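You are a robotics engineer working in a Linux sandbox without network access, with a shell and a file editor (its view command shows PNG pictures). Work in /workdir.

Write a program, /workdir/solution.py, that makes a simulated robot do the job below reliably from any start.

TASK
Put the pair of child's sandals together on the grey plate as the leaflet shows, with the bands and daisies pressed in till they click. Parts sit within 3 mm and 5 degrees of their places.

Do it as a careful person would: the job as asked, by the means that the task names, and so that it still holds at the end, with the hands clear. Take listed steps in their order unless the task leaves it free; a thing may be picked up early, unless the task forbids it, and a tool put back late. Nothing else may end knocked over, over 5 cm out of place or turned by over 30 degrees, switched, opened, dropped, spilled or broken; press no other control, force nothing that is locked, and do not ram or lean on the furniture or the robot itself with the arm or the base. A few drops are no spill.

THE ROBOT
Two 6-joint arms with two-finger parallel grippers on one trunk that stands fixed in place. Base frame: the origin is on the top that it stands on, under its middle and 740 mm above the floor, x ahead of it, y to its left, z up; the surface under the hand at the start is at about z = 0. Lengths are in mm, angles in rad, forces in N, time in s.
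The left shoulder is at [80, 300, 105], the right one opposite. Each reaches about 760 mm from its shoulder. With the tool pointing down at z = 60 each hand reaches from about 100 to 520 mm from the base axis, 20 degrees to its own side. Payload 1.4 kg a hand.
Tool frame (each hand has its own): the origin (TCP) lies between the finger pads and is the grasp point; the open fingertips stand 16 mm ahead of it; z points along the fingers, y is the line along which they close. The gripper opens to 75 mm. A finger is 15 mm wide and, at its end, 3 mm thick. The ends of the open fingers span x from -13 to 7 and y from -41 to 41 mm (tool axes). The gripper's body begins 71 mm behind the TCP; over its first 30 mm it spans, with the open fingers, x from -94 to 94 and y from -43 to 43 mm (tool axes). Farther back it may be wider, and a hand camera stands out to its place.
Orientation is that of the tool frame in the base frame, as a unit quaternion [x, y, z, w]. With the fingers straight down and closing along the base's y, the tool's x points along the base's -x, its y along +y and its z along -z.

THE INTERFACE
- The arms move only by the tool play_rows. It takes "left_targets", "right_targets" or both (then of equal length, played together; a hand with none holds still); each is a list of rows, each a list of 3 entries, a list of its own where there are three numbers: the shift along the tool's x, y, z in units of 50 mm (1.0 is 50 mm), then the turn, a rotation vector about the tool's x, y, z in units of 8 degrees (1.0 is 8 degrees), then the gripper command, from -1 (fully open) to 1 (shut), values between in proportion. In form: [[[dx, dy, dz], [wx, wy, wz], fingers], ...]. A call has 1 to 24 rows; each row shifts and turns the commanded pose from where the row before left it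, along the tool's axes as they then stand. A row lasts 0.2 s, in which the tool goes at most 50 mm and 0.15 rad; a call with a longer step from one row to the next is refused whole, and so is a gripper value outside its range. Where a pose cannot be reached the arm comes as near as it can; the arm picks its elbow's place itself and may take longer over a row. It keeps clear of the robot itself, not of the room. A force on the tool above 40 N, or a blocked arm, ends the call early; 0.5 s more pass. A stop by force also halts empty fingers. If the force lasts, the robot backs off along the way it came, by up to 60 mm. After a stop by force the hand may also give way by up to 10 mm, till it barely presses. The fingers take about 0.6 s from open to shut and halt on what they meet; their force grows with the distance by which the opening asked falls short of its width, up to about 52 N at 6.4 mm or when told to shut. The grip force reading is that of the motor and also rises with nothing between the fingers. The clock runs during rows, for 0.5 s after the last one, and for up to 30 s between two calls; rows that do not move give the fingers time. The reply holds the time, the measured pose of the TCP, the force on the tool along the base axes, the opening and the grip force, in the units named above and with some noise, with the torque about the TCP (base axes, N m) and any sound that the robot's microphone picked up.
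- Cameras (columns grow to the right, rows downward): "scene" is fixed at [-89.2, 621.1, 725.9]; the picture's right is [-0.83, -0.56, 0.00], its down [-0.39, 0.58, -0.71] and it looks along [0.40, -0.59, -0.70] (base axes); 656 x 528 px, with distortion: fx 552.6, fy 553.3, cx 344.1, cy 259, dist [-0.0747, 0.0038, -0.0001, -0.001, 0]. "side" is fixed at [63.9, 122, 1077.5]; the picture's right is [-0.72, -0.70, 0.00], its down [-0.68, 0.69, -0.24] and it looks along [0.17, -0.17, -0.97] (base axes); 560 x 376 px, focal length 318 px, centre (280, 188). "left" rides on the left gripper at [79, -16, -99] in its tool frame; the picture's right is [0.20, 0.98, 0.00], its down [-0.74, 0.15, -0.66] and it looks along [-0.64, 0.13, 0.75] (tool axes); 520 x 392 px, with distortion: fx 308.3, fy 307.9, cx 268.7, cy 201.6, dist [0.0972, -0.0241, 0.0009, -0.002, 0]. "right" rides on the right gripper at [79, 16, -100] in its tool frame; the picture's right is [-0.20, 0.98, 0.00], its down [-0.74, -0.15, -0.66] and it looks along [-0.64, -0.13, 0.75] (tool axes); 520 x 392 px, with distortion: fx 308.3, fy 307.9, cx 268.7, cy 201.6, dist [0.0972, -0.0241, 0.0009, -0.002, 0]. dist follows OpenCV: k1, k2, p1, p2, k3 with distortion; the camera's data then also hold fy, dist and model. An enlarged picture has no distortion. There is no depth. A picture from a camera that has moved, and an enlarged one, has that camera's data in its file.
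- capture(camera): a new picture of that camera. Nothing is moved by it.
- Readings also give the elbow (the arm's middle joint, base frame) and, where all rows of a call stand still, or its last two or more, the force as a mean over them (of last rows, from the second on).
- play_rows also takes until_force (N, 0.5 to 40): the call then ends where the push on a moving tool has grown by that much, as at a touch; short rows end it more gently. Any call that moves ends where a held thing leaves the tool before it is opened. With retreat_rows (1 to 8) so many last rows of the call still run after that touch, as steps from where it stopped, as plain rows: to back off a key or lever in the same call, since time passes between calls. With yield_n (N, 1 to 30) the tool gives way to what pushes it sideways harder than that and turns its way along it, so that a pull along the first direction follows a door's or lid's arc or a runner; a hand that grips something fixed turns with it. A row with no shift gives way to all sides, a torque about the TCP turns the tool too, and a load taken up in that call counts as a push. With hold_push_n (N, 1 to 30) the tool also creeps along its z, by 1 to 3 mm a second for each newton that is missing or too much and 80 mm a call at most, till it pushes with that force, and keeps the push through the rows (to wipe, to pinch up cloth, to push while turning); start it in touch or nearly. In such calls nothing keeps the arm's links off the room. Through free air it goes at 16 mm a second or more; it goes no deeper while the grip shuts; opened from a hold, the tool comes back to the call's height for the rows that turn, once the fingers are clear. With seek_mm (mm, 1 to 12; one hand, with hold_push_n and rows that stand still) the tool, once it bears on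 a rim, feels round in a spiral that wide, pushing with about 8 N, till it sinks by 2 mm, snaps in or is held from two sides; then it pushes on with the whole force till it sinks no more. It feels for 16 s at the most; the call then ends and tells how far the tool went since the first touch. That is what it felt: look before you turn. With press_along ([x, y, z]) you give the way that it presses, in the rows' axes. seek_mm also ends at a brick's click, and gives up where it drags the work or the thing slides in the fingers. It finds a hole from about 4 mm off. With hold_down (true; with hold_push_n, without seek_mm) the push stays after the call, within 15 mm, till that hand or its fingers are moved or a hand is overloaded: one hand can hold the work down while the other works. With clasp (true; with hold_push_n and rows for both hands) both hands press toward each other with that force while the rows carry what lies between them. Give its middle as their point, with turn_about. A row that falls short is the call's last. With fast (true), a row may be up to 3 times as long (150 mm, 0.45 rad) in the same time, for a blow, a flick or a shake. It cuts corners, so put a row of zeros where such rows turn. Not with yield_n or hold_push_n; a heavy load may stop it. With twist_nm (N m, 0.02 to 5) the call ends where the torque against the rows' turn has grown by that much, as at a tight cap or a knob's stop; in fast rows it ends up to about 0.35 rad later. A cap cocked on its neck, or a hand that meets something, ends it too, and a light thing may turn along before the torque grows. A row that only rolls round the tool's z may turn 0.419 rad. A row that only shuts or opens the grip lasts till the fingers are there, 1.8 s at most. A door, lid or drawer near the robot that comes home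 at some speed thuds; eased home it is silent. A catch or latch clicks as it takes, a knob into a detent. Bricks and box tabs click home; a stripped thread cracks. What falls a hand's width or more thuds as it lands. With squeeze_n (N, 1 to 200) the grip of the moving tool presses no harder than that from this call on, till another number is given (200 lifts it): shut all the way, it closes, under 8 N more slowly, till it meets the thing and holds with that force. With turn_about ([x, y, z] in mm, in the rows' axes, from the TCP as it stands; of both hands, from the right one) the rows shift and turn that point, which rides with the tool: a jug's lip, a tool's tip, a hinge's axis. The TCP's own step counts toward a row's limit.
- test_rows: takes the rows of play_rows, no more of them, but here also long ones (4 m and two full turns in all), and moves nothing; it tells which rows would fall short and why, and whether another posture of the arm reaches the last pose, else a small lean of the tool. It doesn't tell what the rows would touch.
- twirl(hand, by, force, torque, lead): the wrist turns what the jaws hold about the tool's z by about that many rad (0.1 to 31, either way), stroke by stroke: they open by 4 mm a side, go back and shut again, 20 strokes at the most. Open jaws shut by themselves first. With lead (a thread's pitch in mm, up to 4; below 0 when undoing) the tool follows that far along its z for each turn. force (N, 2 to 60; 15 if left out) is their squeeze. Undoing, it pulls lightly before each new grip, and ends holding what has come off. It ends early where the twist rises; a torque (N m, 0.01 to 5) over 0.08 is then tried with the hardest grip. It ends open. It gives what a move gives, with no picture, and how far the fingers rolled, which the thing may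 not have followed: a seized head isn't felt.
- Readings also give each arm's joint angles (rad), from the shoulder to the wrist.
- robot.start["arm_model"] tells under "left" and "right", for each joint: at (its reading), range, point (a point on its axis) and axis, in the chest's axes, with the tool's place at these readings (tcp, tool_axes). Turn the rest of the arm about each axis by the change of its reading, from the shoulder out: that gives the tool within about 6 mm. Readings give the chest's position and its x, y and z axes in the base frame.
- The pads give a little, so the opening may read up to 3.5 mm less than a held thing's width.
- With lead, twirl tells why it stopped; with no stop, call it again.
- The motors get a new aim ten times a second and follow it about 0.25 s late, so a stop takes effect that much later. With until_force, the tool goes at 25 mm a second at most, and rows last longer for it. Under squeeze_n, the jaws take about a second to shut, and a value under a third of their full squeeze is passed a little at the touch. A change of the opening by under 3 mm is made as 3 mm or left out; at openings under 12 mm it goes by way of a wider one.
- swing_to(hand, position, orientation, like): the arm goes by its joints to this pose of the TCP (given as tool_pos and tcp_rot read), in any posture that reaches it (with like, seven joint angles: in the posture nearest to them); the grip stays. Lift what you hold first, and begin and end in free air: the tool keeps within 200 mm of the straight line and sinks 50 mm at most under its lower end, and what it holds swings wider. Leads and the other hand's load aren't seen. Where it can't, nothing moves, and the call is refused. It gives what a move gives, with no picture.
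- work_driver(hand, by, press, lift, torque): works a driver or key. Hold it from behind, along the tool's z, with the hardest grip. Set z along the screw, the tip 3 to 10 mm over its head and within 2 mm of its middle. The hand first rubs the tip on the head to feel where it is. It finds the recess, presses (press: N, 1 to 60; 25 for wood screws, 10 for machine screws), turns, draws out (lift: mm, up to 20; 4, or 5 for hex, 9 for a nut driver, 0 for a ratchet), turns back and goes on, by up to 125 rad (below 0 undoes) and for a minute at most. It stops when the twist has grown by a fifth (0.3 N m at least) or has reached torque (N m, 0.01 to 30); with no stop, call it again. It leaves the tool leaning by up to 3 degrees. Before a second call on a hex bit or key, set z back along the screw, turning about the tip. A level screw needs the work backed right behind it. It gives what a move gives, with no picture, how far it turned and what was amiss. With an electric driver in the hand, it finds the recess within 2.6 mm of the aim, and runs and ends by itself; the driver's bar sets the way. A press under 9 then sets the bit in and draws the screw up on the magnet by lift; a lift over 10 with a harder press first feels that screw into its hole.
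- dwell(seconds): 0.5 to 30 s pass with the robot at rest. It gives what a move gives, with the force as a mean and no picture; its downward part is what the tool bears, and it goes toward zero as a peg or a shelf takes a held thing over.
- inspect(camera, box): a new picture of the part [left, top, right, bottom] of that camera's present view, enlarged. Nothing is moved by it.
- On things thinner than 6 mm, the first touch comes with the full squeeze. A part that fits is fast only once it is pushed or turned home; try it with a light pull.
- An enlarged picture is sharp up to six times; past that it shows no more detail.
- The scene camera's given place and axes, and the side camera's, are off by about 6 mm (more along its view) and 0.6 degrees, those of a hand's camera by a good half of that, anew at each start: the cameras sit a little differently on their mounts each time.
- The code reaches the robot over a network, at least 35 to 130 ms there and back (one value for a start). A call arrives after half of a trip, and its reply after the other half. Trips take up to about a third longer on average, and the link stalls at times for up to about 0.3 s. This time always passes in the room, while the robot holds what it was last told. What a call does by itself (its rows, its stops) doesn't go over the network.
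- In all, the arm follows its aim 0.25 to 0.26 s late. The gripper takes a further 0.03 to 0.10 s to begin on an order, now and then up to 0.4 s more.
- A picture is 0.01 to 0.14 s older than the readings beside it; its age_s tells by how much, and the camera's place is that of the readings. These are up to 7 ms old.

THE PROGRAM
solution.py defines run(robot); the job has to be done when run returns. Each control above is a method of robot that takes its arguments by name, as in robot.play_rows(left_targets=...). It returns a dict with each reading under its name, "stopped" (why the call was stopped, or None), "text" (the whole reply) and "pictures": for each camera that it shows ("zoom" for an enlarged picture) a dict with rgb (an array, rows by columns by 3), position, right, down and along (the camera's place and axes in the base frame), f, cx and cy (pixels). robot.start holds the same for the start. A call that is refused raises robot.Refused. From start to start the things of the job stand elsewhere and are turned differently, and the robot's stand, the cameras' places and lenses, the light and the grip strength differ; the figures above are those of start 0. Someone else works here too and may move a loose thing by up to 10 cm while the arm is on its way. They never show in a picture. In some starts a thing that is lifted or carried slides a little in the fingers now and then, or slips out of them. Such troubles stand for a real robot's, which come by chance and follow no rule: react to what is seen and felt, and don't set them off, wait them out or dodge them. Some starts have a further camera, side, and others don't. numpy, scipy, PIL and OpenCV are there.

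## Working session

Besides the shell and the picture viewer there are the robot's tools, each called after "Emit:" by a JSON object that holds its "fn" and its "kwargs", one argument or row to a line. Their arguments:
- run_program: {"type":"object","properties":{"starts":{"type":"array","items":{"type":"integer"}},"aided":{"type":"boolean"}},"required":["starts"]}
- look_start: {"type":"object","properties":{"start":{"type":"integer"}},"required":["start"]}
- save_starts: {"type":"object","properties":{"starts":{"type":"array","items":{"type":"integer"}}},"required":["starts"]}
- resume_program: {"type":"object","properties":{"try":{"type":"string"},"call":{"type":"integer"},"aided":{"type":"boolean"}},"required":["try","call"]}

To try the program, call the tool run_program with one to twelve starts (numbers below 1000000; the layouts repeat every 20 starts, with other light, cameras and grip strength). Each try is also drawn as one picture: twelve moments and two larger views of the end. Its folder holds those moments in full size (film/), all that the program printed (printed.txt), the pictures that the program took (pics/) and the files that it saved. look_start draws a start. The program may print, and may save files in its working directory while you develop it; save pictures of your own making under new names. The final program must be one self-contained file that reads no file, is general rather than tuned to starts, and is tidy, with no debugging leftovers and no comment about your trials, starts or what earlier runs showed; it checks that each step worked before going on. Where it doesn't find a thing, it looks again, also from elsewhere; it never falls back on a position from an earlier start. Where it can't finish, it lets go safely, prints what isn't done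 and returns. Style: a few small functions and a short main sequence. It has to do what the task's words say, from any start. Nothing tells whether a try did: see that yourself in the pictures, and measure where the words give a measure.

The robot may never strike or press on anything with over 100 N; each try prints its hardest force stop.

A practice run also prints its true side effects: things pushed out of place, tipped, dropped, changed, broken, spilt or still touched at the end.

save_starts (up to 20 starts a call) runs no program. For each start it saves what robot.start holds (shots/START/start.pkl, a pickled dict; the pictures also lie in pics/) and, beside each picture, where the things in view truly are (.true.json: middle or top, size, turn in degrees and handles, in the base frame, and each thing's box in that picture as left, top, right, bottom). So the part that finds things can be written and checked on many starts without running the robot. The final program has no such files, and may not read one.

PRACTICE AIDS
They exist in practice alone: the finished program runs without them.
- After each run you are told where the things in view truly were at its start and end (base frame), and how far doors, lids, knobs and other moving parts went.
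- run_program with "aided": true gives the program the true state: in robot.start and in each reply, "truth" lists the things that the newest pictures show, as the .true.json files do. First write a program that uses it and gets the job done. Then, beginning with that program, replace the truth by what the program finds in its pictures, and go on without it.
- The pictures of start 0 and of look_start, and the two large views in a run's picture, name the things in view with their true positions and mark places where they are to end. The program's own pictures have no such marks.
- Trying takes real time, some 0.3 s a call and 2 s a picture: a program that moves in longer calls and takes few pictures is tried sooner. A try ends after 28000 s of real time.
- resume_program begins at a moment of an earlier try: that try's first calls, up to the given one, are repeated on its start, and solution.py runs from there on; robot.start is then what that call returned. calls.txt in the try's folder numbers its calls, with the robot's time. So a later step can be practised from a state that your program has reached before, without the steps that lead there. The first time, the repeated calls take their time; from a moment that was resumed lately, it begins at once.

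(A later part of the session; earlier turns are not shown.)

```bash
cd /workdir; cat src/c_vision.py
```

```text
# ---------------------------------------------------------------- estimates

class Offsets:
    """Six estimated numbers that are expected to be near a given value."""

    def __init__(self, spread, expected=0.):
        self.spread, self.expected = np.ones(6) * spread, np.ones(6) * expected
        self.value = self.expected.copy()

    def error(self):
        return self.value - self.expected

    def step(self, change):
        self.value = self.value + change


class Pose:
    """An estimated pose that is expected to stay near where it was set."""

    def __init__(self, T, spread):
        self.set(T, spread)

    def set(self, T, spread):
        self.T, self.expected, self.spread = T, T, np.array(spread, float)

    def error(self):
        return six(inv(self.expected) @ self.T)

    def step(self, change):
        self.T = self.T @ nudge(change)


def spread(mm, degrees):
    return np.r_[np.ones(3) * mm, np.ones(3) * degrees * DEGREE]


FREE, LEVEL = spread(50, 40), spread((50, 50, .2), (.1, .1, 40))
PLAY = (.002, .001, .001, .002, .003, .003)


class Arm:
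    """What the pictures have shown of how an arm truly stands for its readings."""

    def __init__(self, side, mount):
        self.side, self.given_mount, self.foot = side, mount, shift(60, 300 * SIDE[side])
        self.stand = Pose(self.foot @ nudge((0, 0, 0, .003 * SIDE[side], -.012, 0)), (9, 3, 1.5, .003, .004, 1e-6))
        self.offsets = Offsets((.008, .008, .01, .03, .028, .04), (-.005, .002, .005, 0, 0, 0))
        self.sag = Offsets((1e-6, .001, .002, .008, .008, 1e-6), (0, .0005, .001, .007, .017, 0))
        self.mount = Pose(mount, (2.5, 2.5, 5, .006, .006, .005))

    def unknowns(self):
        return [self.stand, self.offsets, self.sag, self.mount]

    def bend(self, q):
        return self.offsets.value + self.sag.value * weight_torques(self.side, q)

    def base(self):
        return self.stand.T @ inv(self.foot)

    def angles(self, T):
        return inverse(self.side, inv(self.base()) @ T)

    def limbs(self, angles):
        """The centres of balls that hold the arm up to the wrist."""
        frames = links(self.side, angles)
        return np.concatenate([apply(self.base() @ frames[k], centres) for k, centres in LIMBS], -2)

    def slack(self, angles):
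        return slack(angles - self.offsets.value)


class Posture:
    """An arm at one moment."""

    def __init__(self, arm, q, opening, before=None):
        self.arm, self.q, self.opening = arm, q, opening
        self.load, self.joints = weight_torques(arm.side, q), joint_twists(arm.side, q)
        self.play = Offsets(PLAY, before.play.value * np.exp(-length(q - before.q) / .5) if before else 0.)

    def angles(self):
        return self.q + self.arm.offsets.value + self.arm.sag.value * self.load + self.play.value

    def tool(self):
        return self.arm.base() @ links(self.arm.side, self.angles())[-1]

    def effects(self):
        return [(self.play, self.joints), (self.arm.offsets, self.joints), (self.arm.sag, self.joints * self.load),
                (self.arm.stand, twists(self.arm.stand.T))]


class Body:
    """A thing and its pose: in the base frame, or in the frame of the tool that holds it."""

    def __init__(self, kind, side, shape, T, sure=FREE):
        self.kind, self.side, self.shape, self.pose = kind, side, shape, Pose(T, sure)
        self.holder, self.grasp, self.local = None, None, np.eye(4)

    def origin(self, postures=None):
        return postures[self.holder].tool() @ self.pose.T if self.holder else self.pose.T

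    def where(self, postures=None):
        """Maps the shape into the base frame; it may be squashed, or lie on a body whose pose it shares."""
        return self.origin(postures) @ self.local

    def effects(self, postures):
        carried = postures[self.holder].effects() if self.holder else []
        return [(self.pose, twists(self.origin(postures)))] + carried


# ---------------------------------------------------------------- pictures

def camera_pose(picture):
    axes = np.c_[picture['right'], picture['down'], picture['along']]
    return frame(Rotation.from_matrix(axes).as_matrix(), picture['position'])


def sample(image, uv):
    uv = uv.astype(np.float32)
    flat = uv.reshape(-1, uv.shape[-2], 2)
    values = cv2.remap(image, flat[..., 0], flat[..., 1], cv2.INTER_LINEAR, borderMode=cv2.BORDER_CONSTANT)
    return values.reshape(uv.shape[:-1] + image.shape[2:])


def disc(radius):
    return cv2.getStructuringElement(cv2.MORPH_ELLIPSE, (2 * int(np.ceil(radius)) + 1,) * 2)


def grow(mask, pixels):
    return cv2.dilate(mask, disc(pixels))


def ramp(value, low, high):
    return np.clip((value - low) / (high - low), 0, 1)


def colour_map(rgb, name):
    """A picture in which things of the named colour stand out."""
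    r, g, b = np.moveaxis(np.log(rgb + 10), -1, 0)
    maps = {'white': lambda: 2 * b, 'bright': lambda: r + g, 'dark': lambda: -r - g,
            'pale': lambda: ramp(-np.hypot(r - g, g - b - .02), -.24, -.06) * ramp(g, 4.3, 4.7),
            'grey': lambda: ramp(r + b - 2 * g, -.3, -.05),
            'teal': lambda: ramp(b - r, .2, .7),
            'yellow': lambda: ramp(g - b - 1.5 * abs(r - g - .12), .3, .8),
            'eye': lambda: ramp(g - b - 1.5 * abs(r - g - .12), .1, .7),
            'pink': lambda: ramp(r - g + 1.2 * (b - g), .15, .7)}
    return maps[name]().astype(np.float32)


class View:
    """A picture of a hand's camera, freed of distortion, with the postures of the arms at that time."""

    def __init__(self, picture, side, postures, balance=1.):
        self.side, self.postures, self.arm = side, postures, postures[side].arm
        self.focal = np.array([picture['f'], picture.get('fy', picture['f'])])
        self.centre = np.array([picture['cx'], picture['cy']]) - .5
        self.rgb = picture['rgb'].astype(np.float32) * np.float32(balance)
        self.size = self.rgb.shape[1::-1]
        self.blind = np.zeros(self.rgb.shape[:2], np.uint8)
        if 'dist' in picture:
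            K = np.c_[np.r_[np.diag(self.focal), [[0, 0]]], np.r_[self.centre, 1]]
            maps = cv2.initUndistortRectifyMap(K, np.array(picture['dist'], float), None, K, self.size, cv2.CV_32FC1)
            self.rgb = cv2.remap(self.rgb, *maps, cv2.INTER_CUBIC, borderMode=cv2.BORDER_REPLICATE).clip(0)
            self.blind = cv2.remap(self.blind, *maps, cv2.INTER_NEAREST, borderValue=1)
        self.blind[[0, -1]] = self.blind[:, [0, -1]] = 1
        self.maps = {}

    def camera(self):
        return self.postures[self.side].tool() @ self.arm.mount.T

    def effects(self):
        return self.postures[self.side].effects() + [(self.arm.mount, twists(self.camera()))]

    def relative(self, body):
        return inv(self.camera()) @ body.where(self.postures)

    def pixels(self, points):
        """The pixels of points given in the camera's frame."""
        return points[..., :2] / np.maximum(points[..., 2:], 10) * self.focal + self.centre

    def project(self, points):
        return self.pixels(apply(inv(self.camera()), points))

    def rays(self, uv):
        local = np.concatenate([(uv - self.centre) / self.focal, np.ones(uv.shape[:-1] + (1,))], -1)
        return unit(local) @ self.camera()[:3, :3].T

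    def on_level(self, uv, z):
        eye, rays = self.camera()[:3, 3], self.rays(uv)
        return eye + rays * ((z - eye[2]) / np.minimum(rays[..., 2], -1e-3))[..., None]

    def map(self, name):
        if name not in self.maps:
            level = colour_map(cv2.GaussianBlur(self.rgb, (0, 0), .7), name)
            if name in ('teal', 'yellow', 'pink'):
                level = cv2.morphologyEx(level, cv2.MORPH_CLOSE, disc(self.focal[0] / 220))
            self.maps[name] = level
        return self.maps[name]

    def draw(self, shape, T, mask=None):
        """The mask of a shape whose pose in the camera's frame is T."""
        mask = np.zeros_like(self.blind) if mask is None else mask
        points = apply(T, shape.corners)
        corners = np.round(self.pixels(points) * 16).astype(np.int32)
        facing = ((shape.normals @ T[:3, :3].T) * points[shape.ends - 1]).sum(1) < 0
        for i in np.flatnonzero(facing):
            cv2.fillPoly(mask, [corners[shape.ends[i] - len(shape.faces[i]):shape.ends[i]]], 1, shift=4)
        return mask

    def grippers(self):
        mask = np.zeros_like(self.blind)
        for posture in self.postures.values():
            T = inv(self.camera()) @ posture.tool()
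            pieces = gripper_pieces(posture.arm.side, posture.opening)[:7 if posture.arm is self.arm else None]
            balls = [centre + at_height(circle(LIMB - 8), 0) for centre in apply(inv(self.camera()), posture.arm.limbs(posture.q))]
            for points in [apply(T, piece) for piece in pieces] + balls:
                if points[:, 2].min() > 20:
                    cv2.fillConvexPoly(mask, cv2.convexHull(np.round(self.pixels(points)).astype(np.int32)), 1)
        return mask

    def clear(self, covers=(), margin=1.5):
        """The pixels that neither a gripper nor one of the covering bodies hides."""
        mask = self.grippers()
        for body in covers:
            if self.sees(body):
                self.draw(body.shape, self.relative(body), mask)
        return 1 - (grow(mask, margin * self.focal[0] / 140) | grow(self.blind, 3))

    def sees(self, body):
        centre = apply(self.relative(body), body.shape.centre)
        reach = 1.5 * body.shape.radius * self.focal[0] / max(centre[2], 10)
        return centre[2] > 20 and (abs(self.pixels(centre) - np.divide(self.size, 2)) < np.divide(self.size, 2) + reach).all()


# ---------------------------------------------------------------- measuring and fitting

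class Sighting:
    """Points of a body, each with a line in a picture on which it was seen to lie."""

    def __init__(self, view, body, found, expected, tolerance):
        self.view, self.body, self.expected, self.tolerance = view, body, expected, tolerance
        self.points, self.uv, self.normals, self.weights = [np.concatenate(part) for part in zip(*found)]

    def misses(self):
        uv = self.view.pixels(apply(self.view.relative(self.body), self.points))
        return ((uv - self.uv) * self.normals).sum(1)

    def agreement(self):
        return self.weights[abs(self.misses()) < 1.5 * self.tolerance].sum()

    def equations(self, lenience):
        """The normal equations for a twist of the body; a blur that swells its outline evenly is let pass."""
        C, tolerance = self.view.camera(), self.tolerance * lenience
        world = apply(self.body.where(self.view.postures), self.points)
        local = apply(inv(C), world)
        misses = ((self.view.pixels(local) - self.uv) * self.normals).sum(1)
        slope = self.normals * self.view.focal / local[:, 2:]
        slope = np.c_[slope, -(slope * local[:, :2]).sum(1) / local[:, 2]] @ C[:3, :3].T
        J = np.c_[slope, np.cross(world, slope)]
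        weights = self.weights / (1 + (misses / tolerance) ** 2) ** 2 / tolerance ** 2
        swell = weights * (self.weights == 1)
        pull = J.T @ swell / (swell.sum() + (2 / self.tolerance) ** 2)
        return J.T @ (J * weights[:, None]) - np.outer(pull, J.T @ swell), J.T @ (misses * weights) - pull * (misses @ swell)


NOTHING = (np.zeros((0, 3)), np.zeros((0, 2)), np.zeros((0, 2)), np.zeros(0))


def find_rim(view, shape, T, colour, rim, clear, reach):
    """Looks across each visible edge for the step out of the body's colour."""
    points = apply(T, rim[:, 0])
    tangent, outward, first, second, twin = np.moveaxis(rim[:, 1:] @ T[:3, :3].T, 1, 0)
    front = [(normal * points).sum(1) < 0 for normal in (first, second)]
    uv = view.pixels(points)
    normals = unit(view.pixels(points + .1 * tangent) - uv)[:, ::-1] * (1, -1)
    normals *= np.sign((normals * (view.pixels(points + .1 * outward) - uv)).sum(1))[:, None]
    keep = (front[0] != front[1]) & (points[:, 2] > 20) & (sample(clear, uv) > 0)
    apart = abs((normals * (view.pixels(points + twin) - uv)).sum(1)) * ((outward * points).sum(1) < 0)
    keep &= (apart < reach / 3) | (apart > 1.2 * reach)
    if colour == 'eye':
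        keep &= T[:3, 2] @ unit(T[:3, 3]) < -.3
    elif rim[:, 4].any():
        keep &= sample(view.draw(getattr(shape, 'coloured', shape), T), uv + 2 * normals) == 0
    if not keep.any():
        return NOTHING, 0
    uv, normals = uv[keep], normals[keep]
    steps = np.arange(-reach - 3, reach + 3.1, .5)
    lines = uv[:, None] + steps[:, None] * normals[:, None]
    level = sample(view.map(colour), lines)
    change = length(gaussian_filter1d(sample(view.rgb, lines), 1.5, axis=1, order=1))
    score = np.clip(np.roll(level, 4, 1) - np.roll(level, -4, 1), 0, .7) * (sample(clear, lines) > 0)
    score *= (change >= np.roll(change, 1, 1)) & (change >= np.roll(change, -1, 1)) & (abs(steps) <= reach)
    best = (score * change ** .5 / (1 + (steps / reach) ** 2)).argmax(1)
    i = np.arange(len(uv))
    before, peak, after = [change[i, (best + k) % len(steps)] for k in (-1, 0, 1)]
    offset = steps[best] + .25 * np.clip((after - before) / np.maximum(2 * peak - before - after, 1e-6), -1, 1)
    good = score[i, best] > .12
    return (rim[keep, 0][good], (uv + offset[:, None] * normals)[good], normals[good], np.ones(good.sum())), len(uv)


def find_holes(view, shape, T, clear, reach):
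    """Finds the middle of each visible hole from its dark disc and then from its rim."""
    found, expected = [NOTHING], 0
    rays, radii = at_height(circle(1, 24), 0), np.arange(-1.6, 1.61, .1)
    for *place, radius in shape.holes:
        local = apply(T, place)
        if T[:3, 2] @ unit(local) > -.25 or not sample(clear, view.pixels(apply(T, place + radius * rays))).all():
            continue
        expected += 16
        middle, wide = np.array(place), min(reach * local[2] / view.focal[0], 12)
        grid = np.arange(-wide - 2 * radius, wide + 2 * radius, .5)
        patch = middle + np.stack(np.broadcast_arrays(grid[None], grid[:, None], 0), -1)
        dark = sample(view.map('dark'), view.pixels(apply(T, patch)))
        blob = cv2.GaussianBlur(dark, (0, 0), 1.2 * radius) - cv2.GaussianBlur(dark, (0, 0), 3 * radius)
        middle = patch.reshape(-1, 3)[(blob * (length(patch - middle) <= wide + .5)).argmax()]
        for _ in range(3):
            lines = middle + rays[:, None] * (radius + radii)[:, None]
            light = sample(view.rgb, view.pixels(apply(T, lines))).mean(-1)
            rise = gaussian_filter1d(light, 2, axis=1, order=1)
            weights = np.maximum(rise - .6 * rise.max(1, keepdims=True), 0) + 1e-9
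            offsets = weights @ radii / weights.sum(1)
            move = 2 * offsets @ rays / len(rays)
            middle = middle + move
        round_enough = (offsets - rays @ move).std() < .3 and abs(offsets.mean()) < .6
        if round_enough and np.median(light[:, 0] / light[:, -1].clip(1)) < .85:
            found.append((np.array([place] * 2), view.pixels(apply(T, [middle] * 2)), np.eye(2), np.full(2, 8.)))
    return found, expected


def measure(view, body, clear, reach):
    """Looks for a body's holes and edges within so many mm of where they are expected."""
    T = view.relative(body)
    reach = max(reach * view.focal[0] / max(apply(T, body.shape.centre)[2], 60), 2.5)
    found, expected = find_holes(view, body.shape, T, clear, reach)
    for colour, rim in body.shape.rims:
        edges, count = find_rim(view, body.shape, T, colour, rim, clear, reach)
        found.append(edges)
        expected += count
    return Sighting(view, body, found, expected, reach / 3)


def solve(sightings, unknowns, lenience=1., rounds=2):
    """Changes the unknowns so that the bodies' points fall where they were seen."""
    index = {id(unknown): slice(6 * i, 6 * i + 6) for i, unknown in enumerate(unknowns)}
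    stiffness = np.concatenate([unknown.spread for unknown in unknowns]) ** -2
    for _ in range(rounds):
        H, g = np.diag(stiffness), stiffness * np.concatenate([unknown.error() for unknown in unknowns])
        for sighting in sightings:
            effect = np.zeros((6, len(g)))
            for sign, effects in ((1, sighting.body.effects(sighting.view.postures)), (-1, sighting.view.effects())):
                for unknown, twist in effects:
                    if id(unknown) in index:
                        effect[:, index[id(unknown)]] += sign * twist
            curvature, gradient = sighting.equations(lenience)
            H += effect.T @ curvature @ effect
            g += effect.T @ gradient
        for unknown, change in zip(unknowns, np.linalg.solve(H, -g).reshape(-1, 6)):
            unknown.step(change)


def plays(views):
    return list({id(p.play): p.play for view in views for p in view.postures.values()}.values())


def track(watched, unknowns, reaches):
    """Measures bodies in the clear parts of pictures and fits in turn, each time nearer to the expected edges."""
    sightings = []
    for reach in reaches:
        sightings = [measure(view, body, clear, reach) for view, body, clear in watched]
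        solve(sightings, unknowns)
    return sightings


def support(sightings, body):
    """The share of a body's expected edges that were found in place, and their number."""
    own = [s for s in sightings if s.body is body]
    agreeing = sum(s.agreement() for s in own)
    return agreeing / max(sum(s.expected for s in own), 1), agreeing
```

```bash
cd /workdir; cat src/e_robot.py src/f_scene.py src/g_survey.py src/i_plan.py
```

```text
# ---------------------------------------------------------------- moving and looking

DEAD_BAND = np.array([1, 4, 2, 7, 8.5, 7.5]) / 1000


class Trouble(Exception):
    """A step that did not work."""


def other(side):
    return 'left' if side == 'right' else 'right'


def angles_read(reply, side):
    return np.array(reply[side + '_joint angles'])[[0, 1, 3, 4, 5, 6]]


def between(A, B, n):
    """Poses on the straight way from A to B, without A."""
    way, shares = six(inv(A) @ B), np.arange(1, n + 1) / n
    return np.array([A @ nudge(way * share) for share in shares])


def rows_needed(poses, step):
    moves = np.array([six(T) for T in inv(poses[:-1]) @ poses[1:]])
    return int(len(moves) * max(length(moves[:, :3]).max() / step, length(moves[:, 3:]).max() / .14)) + 1


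class Rig:
    """The robot and its latest readings. It is given true poses and joint angles, not those that its motors read."""

    def __init__(self, robot):
        self.robot, self.postures = robot, {}
        self.lenses = {side: robot.start['pictures'][side] for side in SIDE}
        self.arms = {side: Arm(side, inv(links(side, angles_read(robot.start, side))[-1]) @ camera_pose(lens))
                     for side, lens in self.lenses.items()}
        self.fingers, self.balance = dict.fromkeys(SIDE, -1.), dict.fromkeys(SIDE, 1.)
        self.lag, self.clicks = dict.fromkeys(SIDE, np.zeros(6)), 0
        self.read(robot.start)

    def read(self, reply):
        self.reply, self.postures = reply, dict(self.postures)
        self.clicks += any(sound in str(reply.get('heard')) for sound in ('snap', 'click'))
        for side, arm in self.arms.items():
            q, opening, before = angles_read(reply, side), reply[side + '_grip_width'], self.postures.get(side)
            if not before or abs(q - before.q).max() > .0015 or abs(opening - before.opening) > .5:
                self.postures[side] = Posture(arm, q, opening, before)

    def tool(self, side):
        return self.postures[side].tool()

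    def opening(self, side):
        return self.reply[side + '_grip_width']

    def reading_for(self, side, angles):
        return angles - self.arms[side].bend(angles) - self.postures[side].play.value

    def commanded(self, side):
        return angles_read(self.reply, side) + self.lag[side]

    def play(self, side, poses, **options):
        """Plays rows from the commanded pose through the poses, and tells why the robot stopped, if it did."""
        poses = np.array([links(side, self.commanded(side))[-1], *poses])
        moves = [six(T) for T in inv(poses[:-1]) @ poses[1:]]
        rows = [[list(move[:3] / 50), list(move[3:] / DEGREE / 8), self.fingers[side]] for move in moves]
        for first in range(0, len(rows), 24):
            self.read(self.robot.play_rows(**{side + '_targets': rows[first:first + 24]}, **options))
            if self.reply['stopped']:
                break
        lag = 0. if self.reply['stopped'] else inverse(side, poses[-1]) - angles_read(self.reply, side)
        self.lag[side] = np.clip(np.nan_to_num(lag), -DEAD_BAND - .002, DEAD_BAND + .002)
        return self.reply['stopped']

    def swing(self, side, path):
        """Moves by the joints through a list of joint angles."""
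        corners, way = [self.commanded(side)] + [self.reading_for(side, angles) for angles in path], []
        for a, b in zip(corners, corners[1:]):
            way += list(np.linspace(a, b, rows_needed(links(side, np.linspace(a, b, 9))[-1], 45) + 1)[1:])
        return self.play(side, links(side, np.array(way + way[-1:]))[-1])

    def go(self, side, T, step=15, **options):
        """Moves a tool straight to a pose, by so many mm a row at most; each joint is led by its friction's dead band."""
        angles = self.arms[side].angles(T)
        if self.arms[side].slack(angles) < 0:
            raise Trouble('a place is out of reach')
        now, aim = angles_read(self.reply, side), self.reading_for(side, angles)
        lead = np.where(abs(aim - now) > .0015, DEAD_BAND * np.sign(aim - now), self.lag[side])
        ends = links(side, np.array([now, aim]) + lead)[-1]
        return self.play(side, [ends[0], *between(*ends, rows_needed(ends, step))], **options)

    def stay(self, side, **options):
        return self.play(side, [links(side, self.commanded(side))[-1]], **options)

    def set_fingers(self, side, opening, **options):
        self.fingers[side] = float(np.clip(1 - opening / 37.5, -1, 1))
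        self.stay(side, **options)

    def look(self, side, points=None):
        """A picture of a hand's camera, enlarged around the points if some are given."""
        if points is None:
            reply = self.robot.capture(camera=side)
        else:
            lens = self.lenses[side]
            size = np.array(lens['rgb'].shape[1::-1])
            local = apply(inv(self.tool(side) @ self.arms[side].mount.T), points)
            uv = np.clip(local[:, :2] / local[:, 2:].clip(10) * lens['f'] + (lens['cx'], lens['cy']), 0, size)
            half = size / 2 * np.clip(((np.ptp(uv, axis=0) + 24) / size).max(), .25, 1)
            middle = np.clip((uv.min(0) + uv.max(0)) / 2, half, size - half)
            reply = self.robot.inspect(camera=side, box=[int(round(v)) for v in (*(middle - half), *(middle + half))])
        return View(next(iter(reply['pictures'].values())), side, self.postures, self.balance[side])


# ---------------------------------------------------------------- what is where

SOLES, BANDS = tuple(THICKNESS), tuple(ARCHES)
ORDER = (*SOLES, *BANDS, 'daisy')
UNSEEN = -1000


class Scene:
    """The bodies whose poses are known."""

    def __init__(self, shapes, bodies):
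        self.shapes, self.bodies = shapes, {(body.kind, body.side): body for body in bodies}

    def add(self, kind, side, T):
        self.bodies[kind, side] = Body(kind, side, self.shapes[(kind, side) if side else kind], T)
        return self.bodies[kind, side]

    def others(self, *bodies):
        return [body for body in self.bodies.values() if body not in bodies]

    def covers(self, view, body):
        """The bodies that may hide this one: flat ones that lie higher, and small ones that are nearer."""
        def rank(one):
            centre = apply(one.where(view.postures), one.shape.centre)
            return 2000 - length(centre - view.camera()[:3, 3]) if one.kind in COLOURS else centre[2]

        return [one for one in self.others(body) if one.kind not in ('board', 'leaflet') and rank(one) > rank(body) + 1]

    def watch(self, views, bodies):
        return [(view, body, view.clear(self.covers(view, body))) for view in views for body in bodies if view.sees(body)]

    def guesses(self, body, views, near):
        """Poses in which the pictures may show a body, in groups from the nearest place to the farthest."""
        def by_distance(places):
            return sorted(places, key=lambda place: length((place[:2, 3] if place.ndim > 1 else place[:2]) - near[:2]))

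        solid = [one for one in self.others(body) if one.kind in SOLES + ('leaflet',)]
        if body.kind in COLOURS:
            alike = [one for one in self.others(body) if one.kind == body.kind]
            colour, areas = COLOURS[body.kind], (100, 800 if body.kind == 'daisy' else 3000)
            for place in by_distance(list(colour_places(views, colour, areas, alike + [self.bodies['leaflet', None]]))[:8]):
                patches = patches_around(views, body, place, alike)
                yield likely_poses(patches, body.shape.coloured.cloud, place) if patches else []
        elif body.kind == 'tread':
            matches = match_outline(views, 'white', body.shape.rims[0][1], 18, np.arange(0, 360, 4), solid, 4.)
            yield [T @ shift(z=-THICKNESS['tread']) for _, T in matches[:4]]
        elif body.kind == 'plate':
            yield [T for colour, rim in body.shape.rims
                   for _, T in match_outline(views, colour, rim, PLATE_TOP, np.arange(-40, 41, 2), solid)[:2]]
        else:
            found = [sighting.body for view in views for sighting in holed_soles(view, self.shapes)]
            yield [one.pose.T for one in found if (one.kind, one.side) == (body.kind, body.side)][:3]

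    def best_fit(self, body, views, guesses):
        """Fits a body from each guess in turn; returns the best fit's share and number of agreeing edges, and its pose."""
        known, fits = body.pose, []
        for T in guesses:
            body.pose = Pose(T, LEVEL if body.kind == 'plate' else spread(10, 15))
            reaches = (5, 3, 2, 1.2) if body.kind in COLOURS else (12, 9, 6, 4, 2.5, 1.5)
            fits.append((*support(track(self.watch(views, [body]), [body.pose], reaches), body), body.pose.T))
        body.pose = known
        if DEBUG: print('      ', body.kind, body.side, [(np.round(f[:2], 2).tolist(), f[2][:3,3].round().tolist()) for f in fits])  #D
        return max(fits, key=lambda fit: fit[0] * fit[1], default=(0, 0, known.T))

    def find(self, body, views):
        """Searches the pictures for a body, first near where it was, and sets its pose; tells whether it was found."""
        for guesses in self.guesses(body, views, body.pose.T[:3, 3]):
            share, count, T = self.best_fit(body, views, guesses)
            if share > .5 and count > 40:
                body.pose.set(T, FREE)
                return True
        return False


# ---------------------------------------------------------------- the first look round

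REST = np.array([0, -.2, 1.9, 1.3, 1.57, 0])
ROUND = np.array([(-.8, -.42, 2.04, 1.34, 1.01, 1.71), (-.63, .34, 1.2, 1.4, 1.02, 1.88), (-.14, -.57, 2.05, 1.37, .88, 1.8),
                  (.27, -.14, 1.67, 1.24, .94, 1.86), (.11, .1, 1.19, 1.41, 1.03, .69), (.6, .6, .95, 1.45, 1.5, 1.8),
                  (.75, .1, 1.6, 1.4, 1.57, .4), (1.25, .1, 1.48, 1.38, 2.27, -1.63), (.97, -.18, 1.85, 1.37, 2.47, -1.76),
                  (-.07, .15, 1.29, 1.16, 2.19, -1.44), (.2, -.26, 1.98, 1.37, 2.25, -1.65), REST])


def look_round(rig):
    """Pictures from high over the work, with colours balanced on the grey fingers."""
    views = []
    for side in SIDE:
        rig.fingers[side] = 1.
        rig.swing(side, [REST])
    for side in SIDE:
        own = []
        for q in ROUND:
            rig.swing(side, [q])
            own.append(rig.look(side))
        grey = np.array([np.median(view.rgb[250:330, 240:300], (0, 1)) for view in own])
        rig.balance[side] = np.median(grey[:, 1:2] / grey, 0).astype(np.float32)
        for view in own:
            view.rgb *= rig.balance[side]
        views += own
    return views


def look_at_fingers(rig, shapes):
    """Enlarged pictures of each hand's fingertips at several openings."""
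    watched = []
    for side, opening in itertools.product(SIDE, (15, 45, 75)):
        rig.set_fingers(side, opening)
        tips = [Body('finger', side, shapes[sign], shift(y=sign * .507 * rig.opening(side))) for sign in (1, -1)]
        view = rig.look(side, np.vstack([apply(rig.tool(side) @ tip.pose.T, tip.shape.rims[0][1][:, 0]) for tip in tips]))
        for tip in tips:
            tip.holder = side
            watched.append((view, tip, 1 - grow(view.blind, 3)))
    return watched


def calibrate(rig, shapes, views, fingers):
    """Fits the arms, the cork platforms, the footbeds and the plate to the pictures, and returns these bodies."""
    sightings, soles = [sighting for view in views for sighting in holed_soles(view, shapes)], {}
    for sighting in sightings:
        T, key = sighting.body.pose.T, (sighting.body.kind, sighting.body.side)
        level = shift(*T[:2, 3], RAIL_TOP) @ turn('z', np.arctan2(T[1, 0], T[0, 0]))
        sighting.body = soles.setdefault(key, Body(*key, shapes[key], level, LEVEL))
    unknowns = [unknown for arm in rig.arms.values() for unknown in arm.unknowns()] + plays(views)
    for lenience in (70, 24, 7, 2.5):
        solve(sightings, unknowns + [body.pose for body in soles.values()], lenience)
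    matches = [match_outline([view for view in views if view.side == side], 'dark', shapes['plate'].rims[0][1],
                             PLATE_TOP, np.arange(-16, 17, 2))[0] for side in SIDE]
    bodies = [*soles.values(), Body('plate', None, shapes['plate'], max(matches, key=lambda match: match[0])[1], LEVEL)]
    watched = [(view, body, clear) for view in views for clear in [view.clear()] for body in bodies if view.sees(body)]
    track(watched + fingers, unknowns + [body.pose for body in bodies], (16, 11, 8, 5, 3, 2, 1.2, .8))
    return bodies


def find_leaflet(views):
    """The pose of the leaflet, from its lower edge."""
    edge = painted_rim(rectangle(0, 1, -210, 210), 0, 5)
    matches = match_outline(views, 'pale', edge[edge[:, 2, 0] < -.5], 0, np.arange(-9, 10, 1.5))
    return next(T for _, T in matches if T[0, 3] > 430) @ shift(z=4.5)


def survey(rig):
    """Looks over the table and finds what lies on it."""
    shapes, views = make_shapes(), look_round(rig)
    scene = Scene(shapes, calibrate(rig, shapes, views, look_at_fingers(rig, shapes)))
    scene.add('leaflet', None, find_leaflet(views))
    for (kind, across), side in itertools.product((('footbed', -100), ('cork', 0)), SIDE):
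        if (kind, side) in scene.bodies:
            scene.add('board', side, scene.bodies[kind, side].pose.T @ shift(y=SIDE[side] * across))
    for kind, side in itertools.product(ORDER, SIDE):
        if (kind, side) not in scene.bodies:
            scene.find(scene.add(kind, side, scene.bodies['board', side].pose.T @ shift(170, 0, UNSEEN)), views)
    return scene


# ---------------------------------------------------------------- choosing how to hold a part

TIP, STAND_OFF = 16, 35
SYMMETRY = {'daisy': 6, **dict.fromkeys(BANDS, 2), **dict.fromkeys(SOLES, 1)}
ENTRY = {'tread': 8, 'cork': 18, 'footbed': 4, 'daisy': DAISY_PEG, **dict.fromkeys(BANDS, PEG_LENGTH)}
UP = np.array([0, 0, 1.])


def grips(kind, side):
    """Where fingers may close on a part: place, closing axis, approach, depth in the hand, width, cost, fit for pressing."""
    if kind in SOLES:
        closing, lowest = (-.1 * SIDE[side], 1, 0), {'tread': .7, 'cork': 3, 'footbed': -1}[kind]
        for x, rise in itertools.product((-34, -46), (0, 1.5, 3)):
            yield (x, SIDE[side] * (6.6 + .1 * x), lowest + rise), closing, -UP, TIP, 55.7, .4 * rise - .005 * x, True
    elif kind == 'daisy':
        for k, depth in itertools.product(range(6), (11, 13)):
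            closing = turn('z', k * np.pi / 6)[:3, 0]
            yield UP * DAISY_THICKNESS / 2, closing, -UP, depth, 22.9 + 1.9 * (k % 2), k % 2 + .15 * (depth - 11), True
    else:
        line, normals = arch(kind, side, 13)
        across = np.cross((line[-1] - line[0]), UP)
        for place, normal in zip(line[1:-1], normals[1:-1]):
            for depth in (7, 11):
                yield place, across, -normal, depth, BAND_WIDTH, .06 * depth + .03 * abs(place[1]), abs(place[1]) < 12
            for depth, skew in itertools.product((11, 14), (0, -.2, .2)):
                yield place, normal + (skew, 0, 0), (1, 0, 0), depth, BAND_WALL, .05 * depth + 5 * abs(skew), False


def in_the_way(points, width, opening):
    """Whether points, given in the tool's frame, lie where the fingers come in or close."""
    x, y, z = np.moveaxis(points, -1, 0)
    front, back, thick = [np.interp(z, FINGER[::-1, 0], FINGER[::-1, k]) for k in (1, 2, 4)]
    beside = (abs(y) > max(width / 2 + 1.8, 6.5)) & (abs(y) < opening / 2 + thick + 2.5)
    return ((beside & (z < TIP + 1.5) & (x < front + 1.5) & (x > back - 1.5)) | (z < -55)).any(-1)


class Grasps:
    """All ways to hold a part: the tool's poses in the part's frame, with the opening to come with."""

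    def __init__(self, body):
        leans = np.arange(-24, 25, 8) if body.kind in SOLES else np.arange(-180, 180, 15)
        turns = (turn('y', leans * DEGREE)[:, None] @ turn('z', np.array([0, np.pi]))).reshape(-1, 4, 4)
        found = []
        for place, closing, approach, depth, width, cost, presses in grips(body.kind, body.side):
            y = unit(np.array(closing, float))
            x = unit(np.cross(y, approach))
            poses = frame(np.c_[x, y, np.cross(x, y)], place) @ turns @ shift(z=-depth)
            opening = np.clip(width + 15, 21, 75)
            if body.kind in BANDS:
                poses = poses[~in_the_way(apply(inv(poses), some(body.shape.cloud, 500)), width, opening)]
            found += [(T, width, opening, cost, presses, place) for T in poses]
        self.poses, self.widths, self.openings, self.costs, self.presses, self.places = map(np.array, zip(*found))


def difficulty(arm, relief, poses, openings, rise, steepest, reserve=.06):
    """What speaks against tool poses, from which the tool also has to draw back and to rise; infinite if much."""
    ways = [arm.angles(T) for T in (poses, poses @ shift(z=-STAND_OFF), shift(z=rise) @ poses)]
    spare, tilt = np.min([arm.slack(angles) for angles in ways], 0), np.arccos(np.clip(-poses[:, 2, 2], -1, 1))
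    costs = np.full(len(poses), np.inf)
    for opening in np.unique(openings):
        i = np.flatnonzero((spare > reserve) & (tilt < steepest * DEGREE) & (openings == opening) & ~folded(arm.side, ways[0]))
        for angles in ways[:2]:
            i = i[clear_of([relief], arm_balls(arm, angles[i], opening))]
        tips = gripper_balls(arm.side, poses[i], opening)[0][0]
        narrow = sum((tips[..., 2] < relief.under(tips, radius)).any(-1) for radius in (3, 5))
        costs[i] = (tilt[i] / (.7 * steepest * DEGREE)) ** 2 + .04 / spare[i] + .5 * narrow
    return costs


class Planner:
    """Finds the grasps by which one part gets from where it is into its place."""

    def __init__(self, rig, body, goal, relief):
        self.arms, self.body, self.relief, self.grasps = rig.arms, body, relief, Grasps(body)
        self.goals = goal @ turn('z', np.arange(SYMMETRY[body.kind]) * 2 * np.pi / SYMMETRY[body.kind])
        usable = np.flatnonzero(self.grasps.presses)
        self.fitting = {side: np.full(len(self.grasps.poses), np.inf) for side in SIDE}
        for side in SIDE:
            self.fitting[side][usable] = self.fit_costs(side, self.grasps.poses[usable], usable).min(0)

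    def fit_costs(self, side, poses, i, raised=2, steepest=46, reserve=.08):
        """For each of the part's equal places, what speaks against setting it in with these grasps."""
        limits = self.grasps.openings[i] - 5, ENTRY[self.body.kind] + 25, steepest, reserve
        return np.array([difficulty(self.arms[side], self.relief, shift(z=raised) @ goal @ poses, *limits)
                         for goal in self.goals]) + self.grasps.costs[i]

    def pick_costs(self, side, T):
        return difficulty(self.arms[side], self.relief, T @ self.grasps.poses, self.grasps.openings, 30, 85) + self.grasps.costs

    def nearest_goal(self, side, held, i):
        """Which of the equal places suits a part that is held so, or None."""
        costs = self.fit_costs(side, held[None], [i], 4, 58, .03)[:, 0]
        return int(costs.argmin()) if self.grasps.presses[i] and np.isfinite(costs.min()) else None

    def meeting(self, giver, held, i, j):
        """A pose of the part in free air at which the other hand can take it with grasp j, or None."""
        random, n = np.random.default_rng(0), 2500
        poses = frame(Rotation.random(n, random_state=0).as_matrix(), random.uniform((220, -100, 120), (400, 100, 230), (n, 3)))
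        giving, taking = self.arms[giver], self.arms[other(giver)]
        ways = [(arm, arm.angles(poses @ G @ shift(z=-back)), self.grasps.openings[k])
                for arm, G, k in ((giving, held, i), (taking, self.grasps.poses[j], j)) for back in (0, STAND_OFF + 10)]
        spare = np.min([arm.slack(angles) for arm, angles, _ in ways], 0)
        for k in np.argsort(poses[:, 2, 3] / 600 - np.minimum(spare, .35))[:12]:
            balls = [arm_balls(arm, angles[k:k + 1], opening) for arm, angles, opening in ways]
            if (spare[k] > .1 and not any(folded(arm.side, angles[k]) for arm, angles, _ in ways)
                    and all(clear_of([self.relief], groups, 12)[0] for groups in balls)
                    and clear_of([Balls((centres[0], radius) for centres, radius in balls[0])], balls[2])[0]):
                return poses[k]
        return None

    def takeovers(self, giver, held, i, costs, tries):
        """The grasps of the other hand, the cheapest first, that leave room for the giving one, each with a meeting."""
        grasps, giving = self.grasps, Balls(gripper_balls(giver, held, self.grasps.openings[i]))
        facing = grasps.poses[:, :3, 2] @ held[:3, 2]
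        apart = (facing < .5) & ((length(grasps.places - grasps.places[i]) > 16) | (self.body.kind == 'daisy'))
        order = np.flatnonzero(apart & np.isfinite(costs))
        for j in order[np.argsort(costs[order])][:tries]:
            if clear_of([giving], gripper_balls(other(giver), grasps.poses[j:j + 1], grasps.openings[j]), 1)[0]:
                meeting = self.meeting(giver, held, i, j)
                if meeting is not None:
                    yield j, meeting

    def handover(self, giver, held, i, twice=True):
        """The other hand's grasp and the meeting, on the way to a grasp that sets the part in; or None."""
        taker = other(giver)
        for step in self.takeovers(giver, held, i, self.fitting[taker], 40):
            return step
        away = np.random.default_rng(0).random(len(self.grasps.costs)) + self.grasps.presses * (self.body.kind in BANDS)
        for j, meeting in itertools.islice(self.takeovers(giver, held, i, away, 200 * twice), 12):
            if self.handover(taker, self.grasps.poses[j], j, False):
                return j, meeting
        return None

    def pick(self, shunned=()):
        """The hand and the grasp to pick the part up with."""
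        costs = {side: self.pick_costs(side, self.body.pose.T) for side in SIDE}
        for side, i in shunned:
            costs[side] += 2 * (length(self.grasps.poses[:, :3, 3] - self.grasps.poses[i, :3, 3]) < 6)
        picks = sorted((cost + min(self.fitting[side][i], 4 + 4 * (self.body.kind in SOLES)), side, i)
                       for side in SIDE for i, cost in enumerate(costs[side]) if np.isfinite(cost))
        for twice, (_, side, i) in itertools.product((False, True), picks[:80]):
            if (np.isfinite(self.fitting[side][i]) or self.body.kind in SOLES
                    or self.handover(side, self.grasps.poses[i], i, twice)):
                return side, i
        raise Trouble('no grasp reaches it')

    def resting_place(self, side, held, i, lying):
        """A level pose on an even spot at which to put the part down, if possible so that it can then be set in."""
        random, n = np.random.default_rng(0), 6000
        poses = shift(*random.uniform((150, -330), (430, 330), (n, 2)).T) @ turn('z', random.uniform(0, 2 * np.pi, n)) @ lying
        points = apply(poses, some(self.body.shape.cloud, 150))
        ground = self.relief.under(points, 5)
        poses[:, 2, 3] += (ground - points[..., 2]).max(1)
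        uneven = ground.max(1) - ground.mean(1) + 2 * np.maximum(ground.max(1) - 17, 0)
        order = np.argsort(uneven + 99 * (self.arms[side].slack(self.arms[side].angles(poses @ held)) < .06))[:400]
        costs = difficulty(self.arms[side], self.relief, shift(z=2) @ poses[order] @ held, self.grasps.openings[[i] * 400], 40, 85)
        poses = poses[order[np.isfinite(costs)]]
        for T in poses[:150]:
            if any(np.isfinite(self.pick_costs(hand, shift(z=1) @ T) + self.fitting[hand]).any() for hand in SIDE):
                return T
        if not len(poses):
            raise Trouble('there is no room to put it down')
        return poses[0]
```

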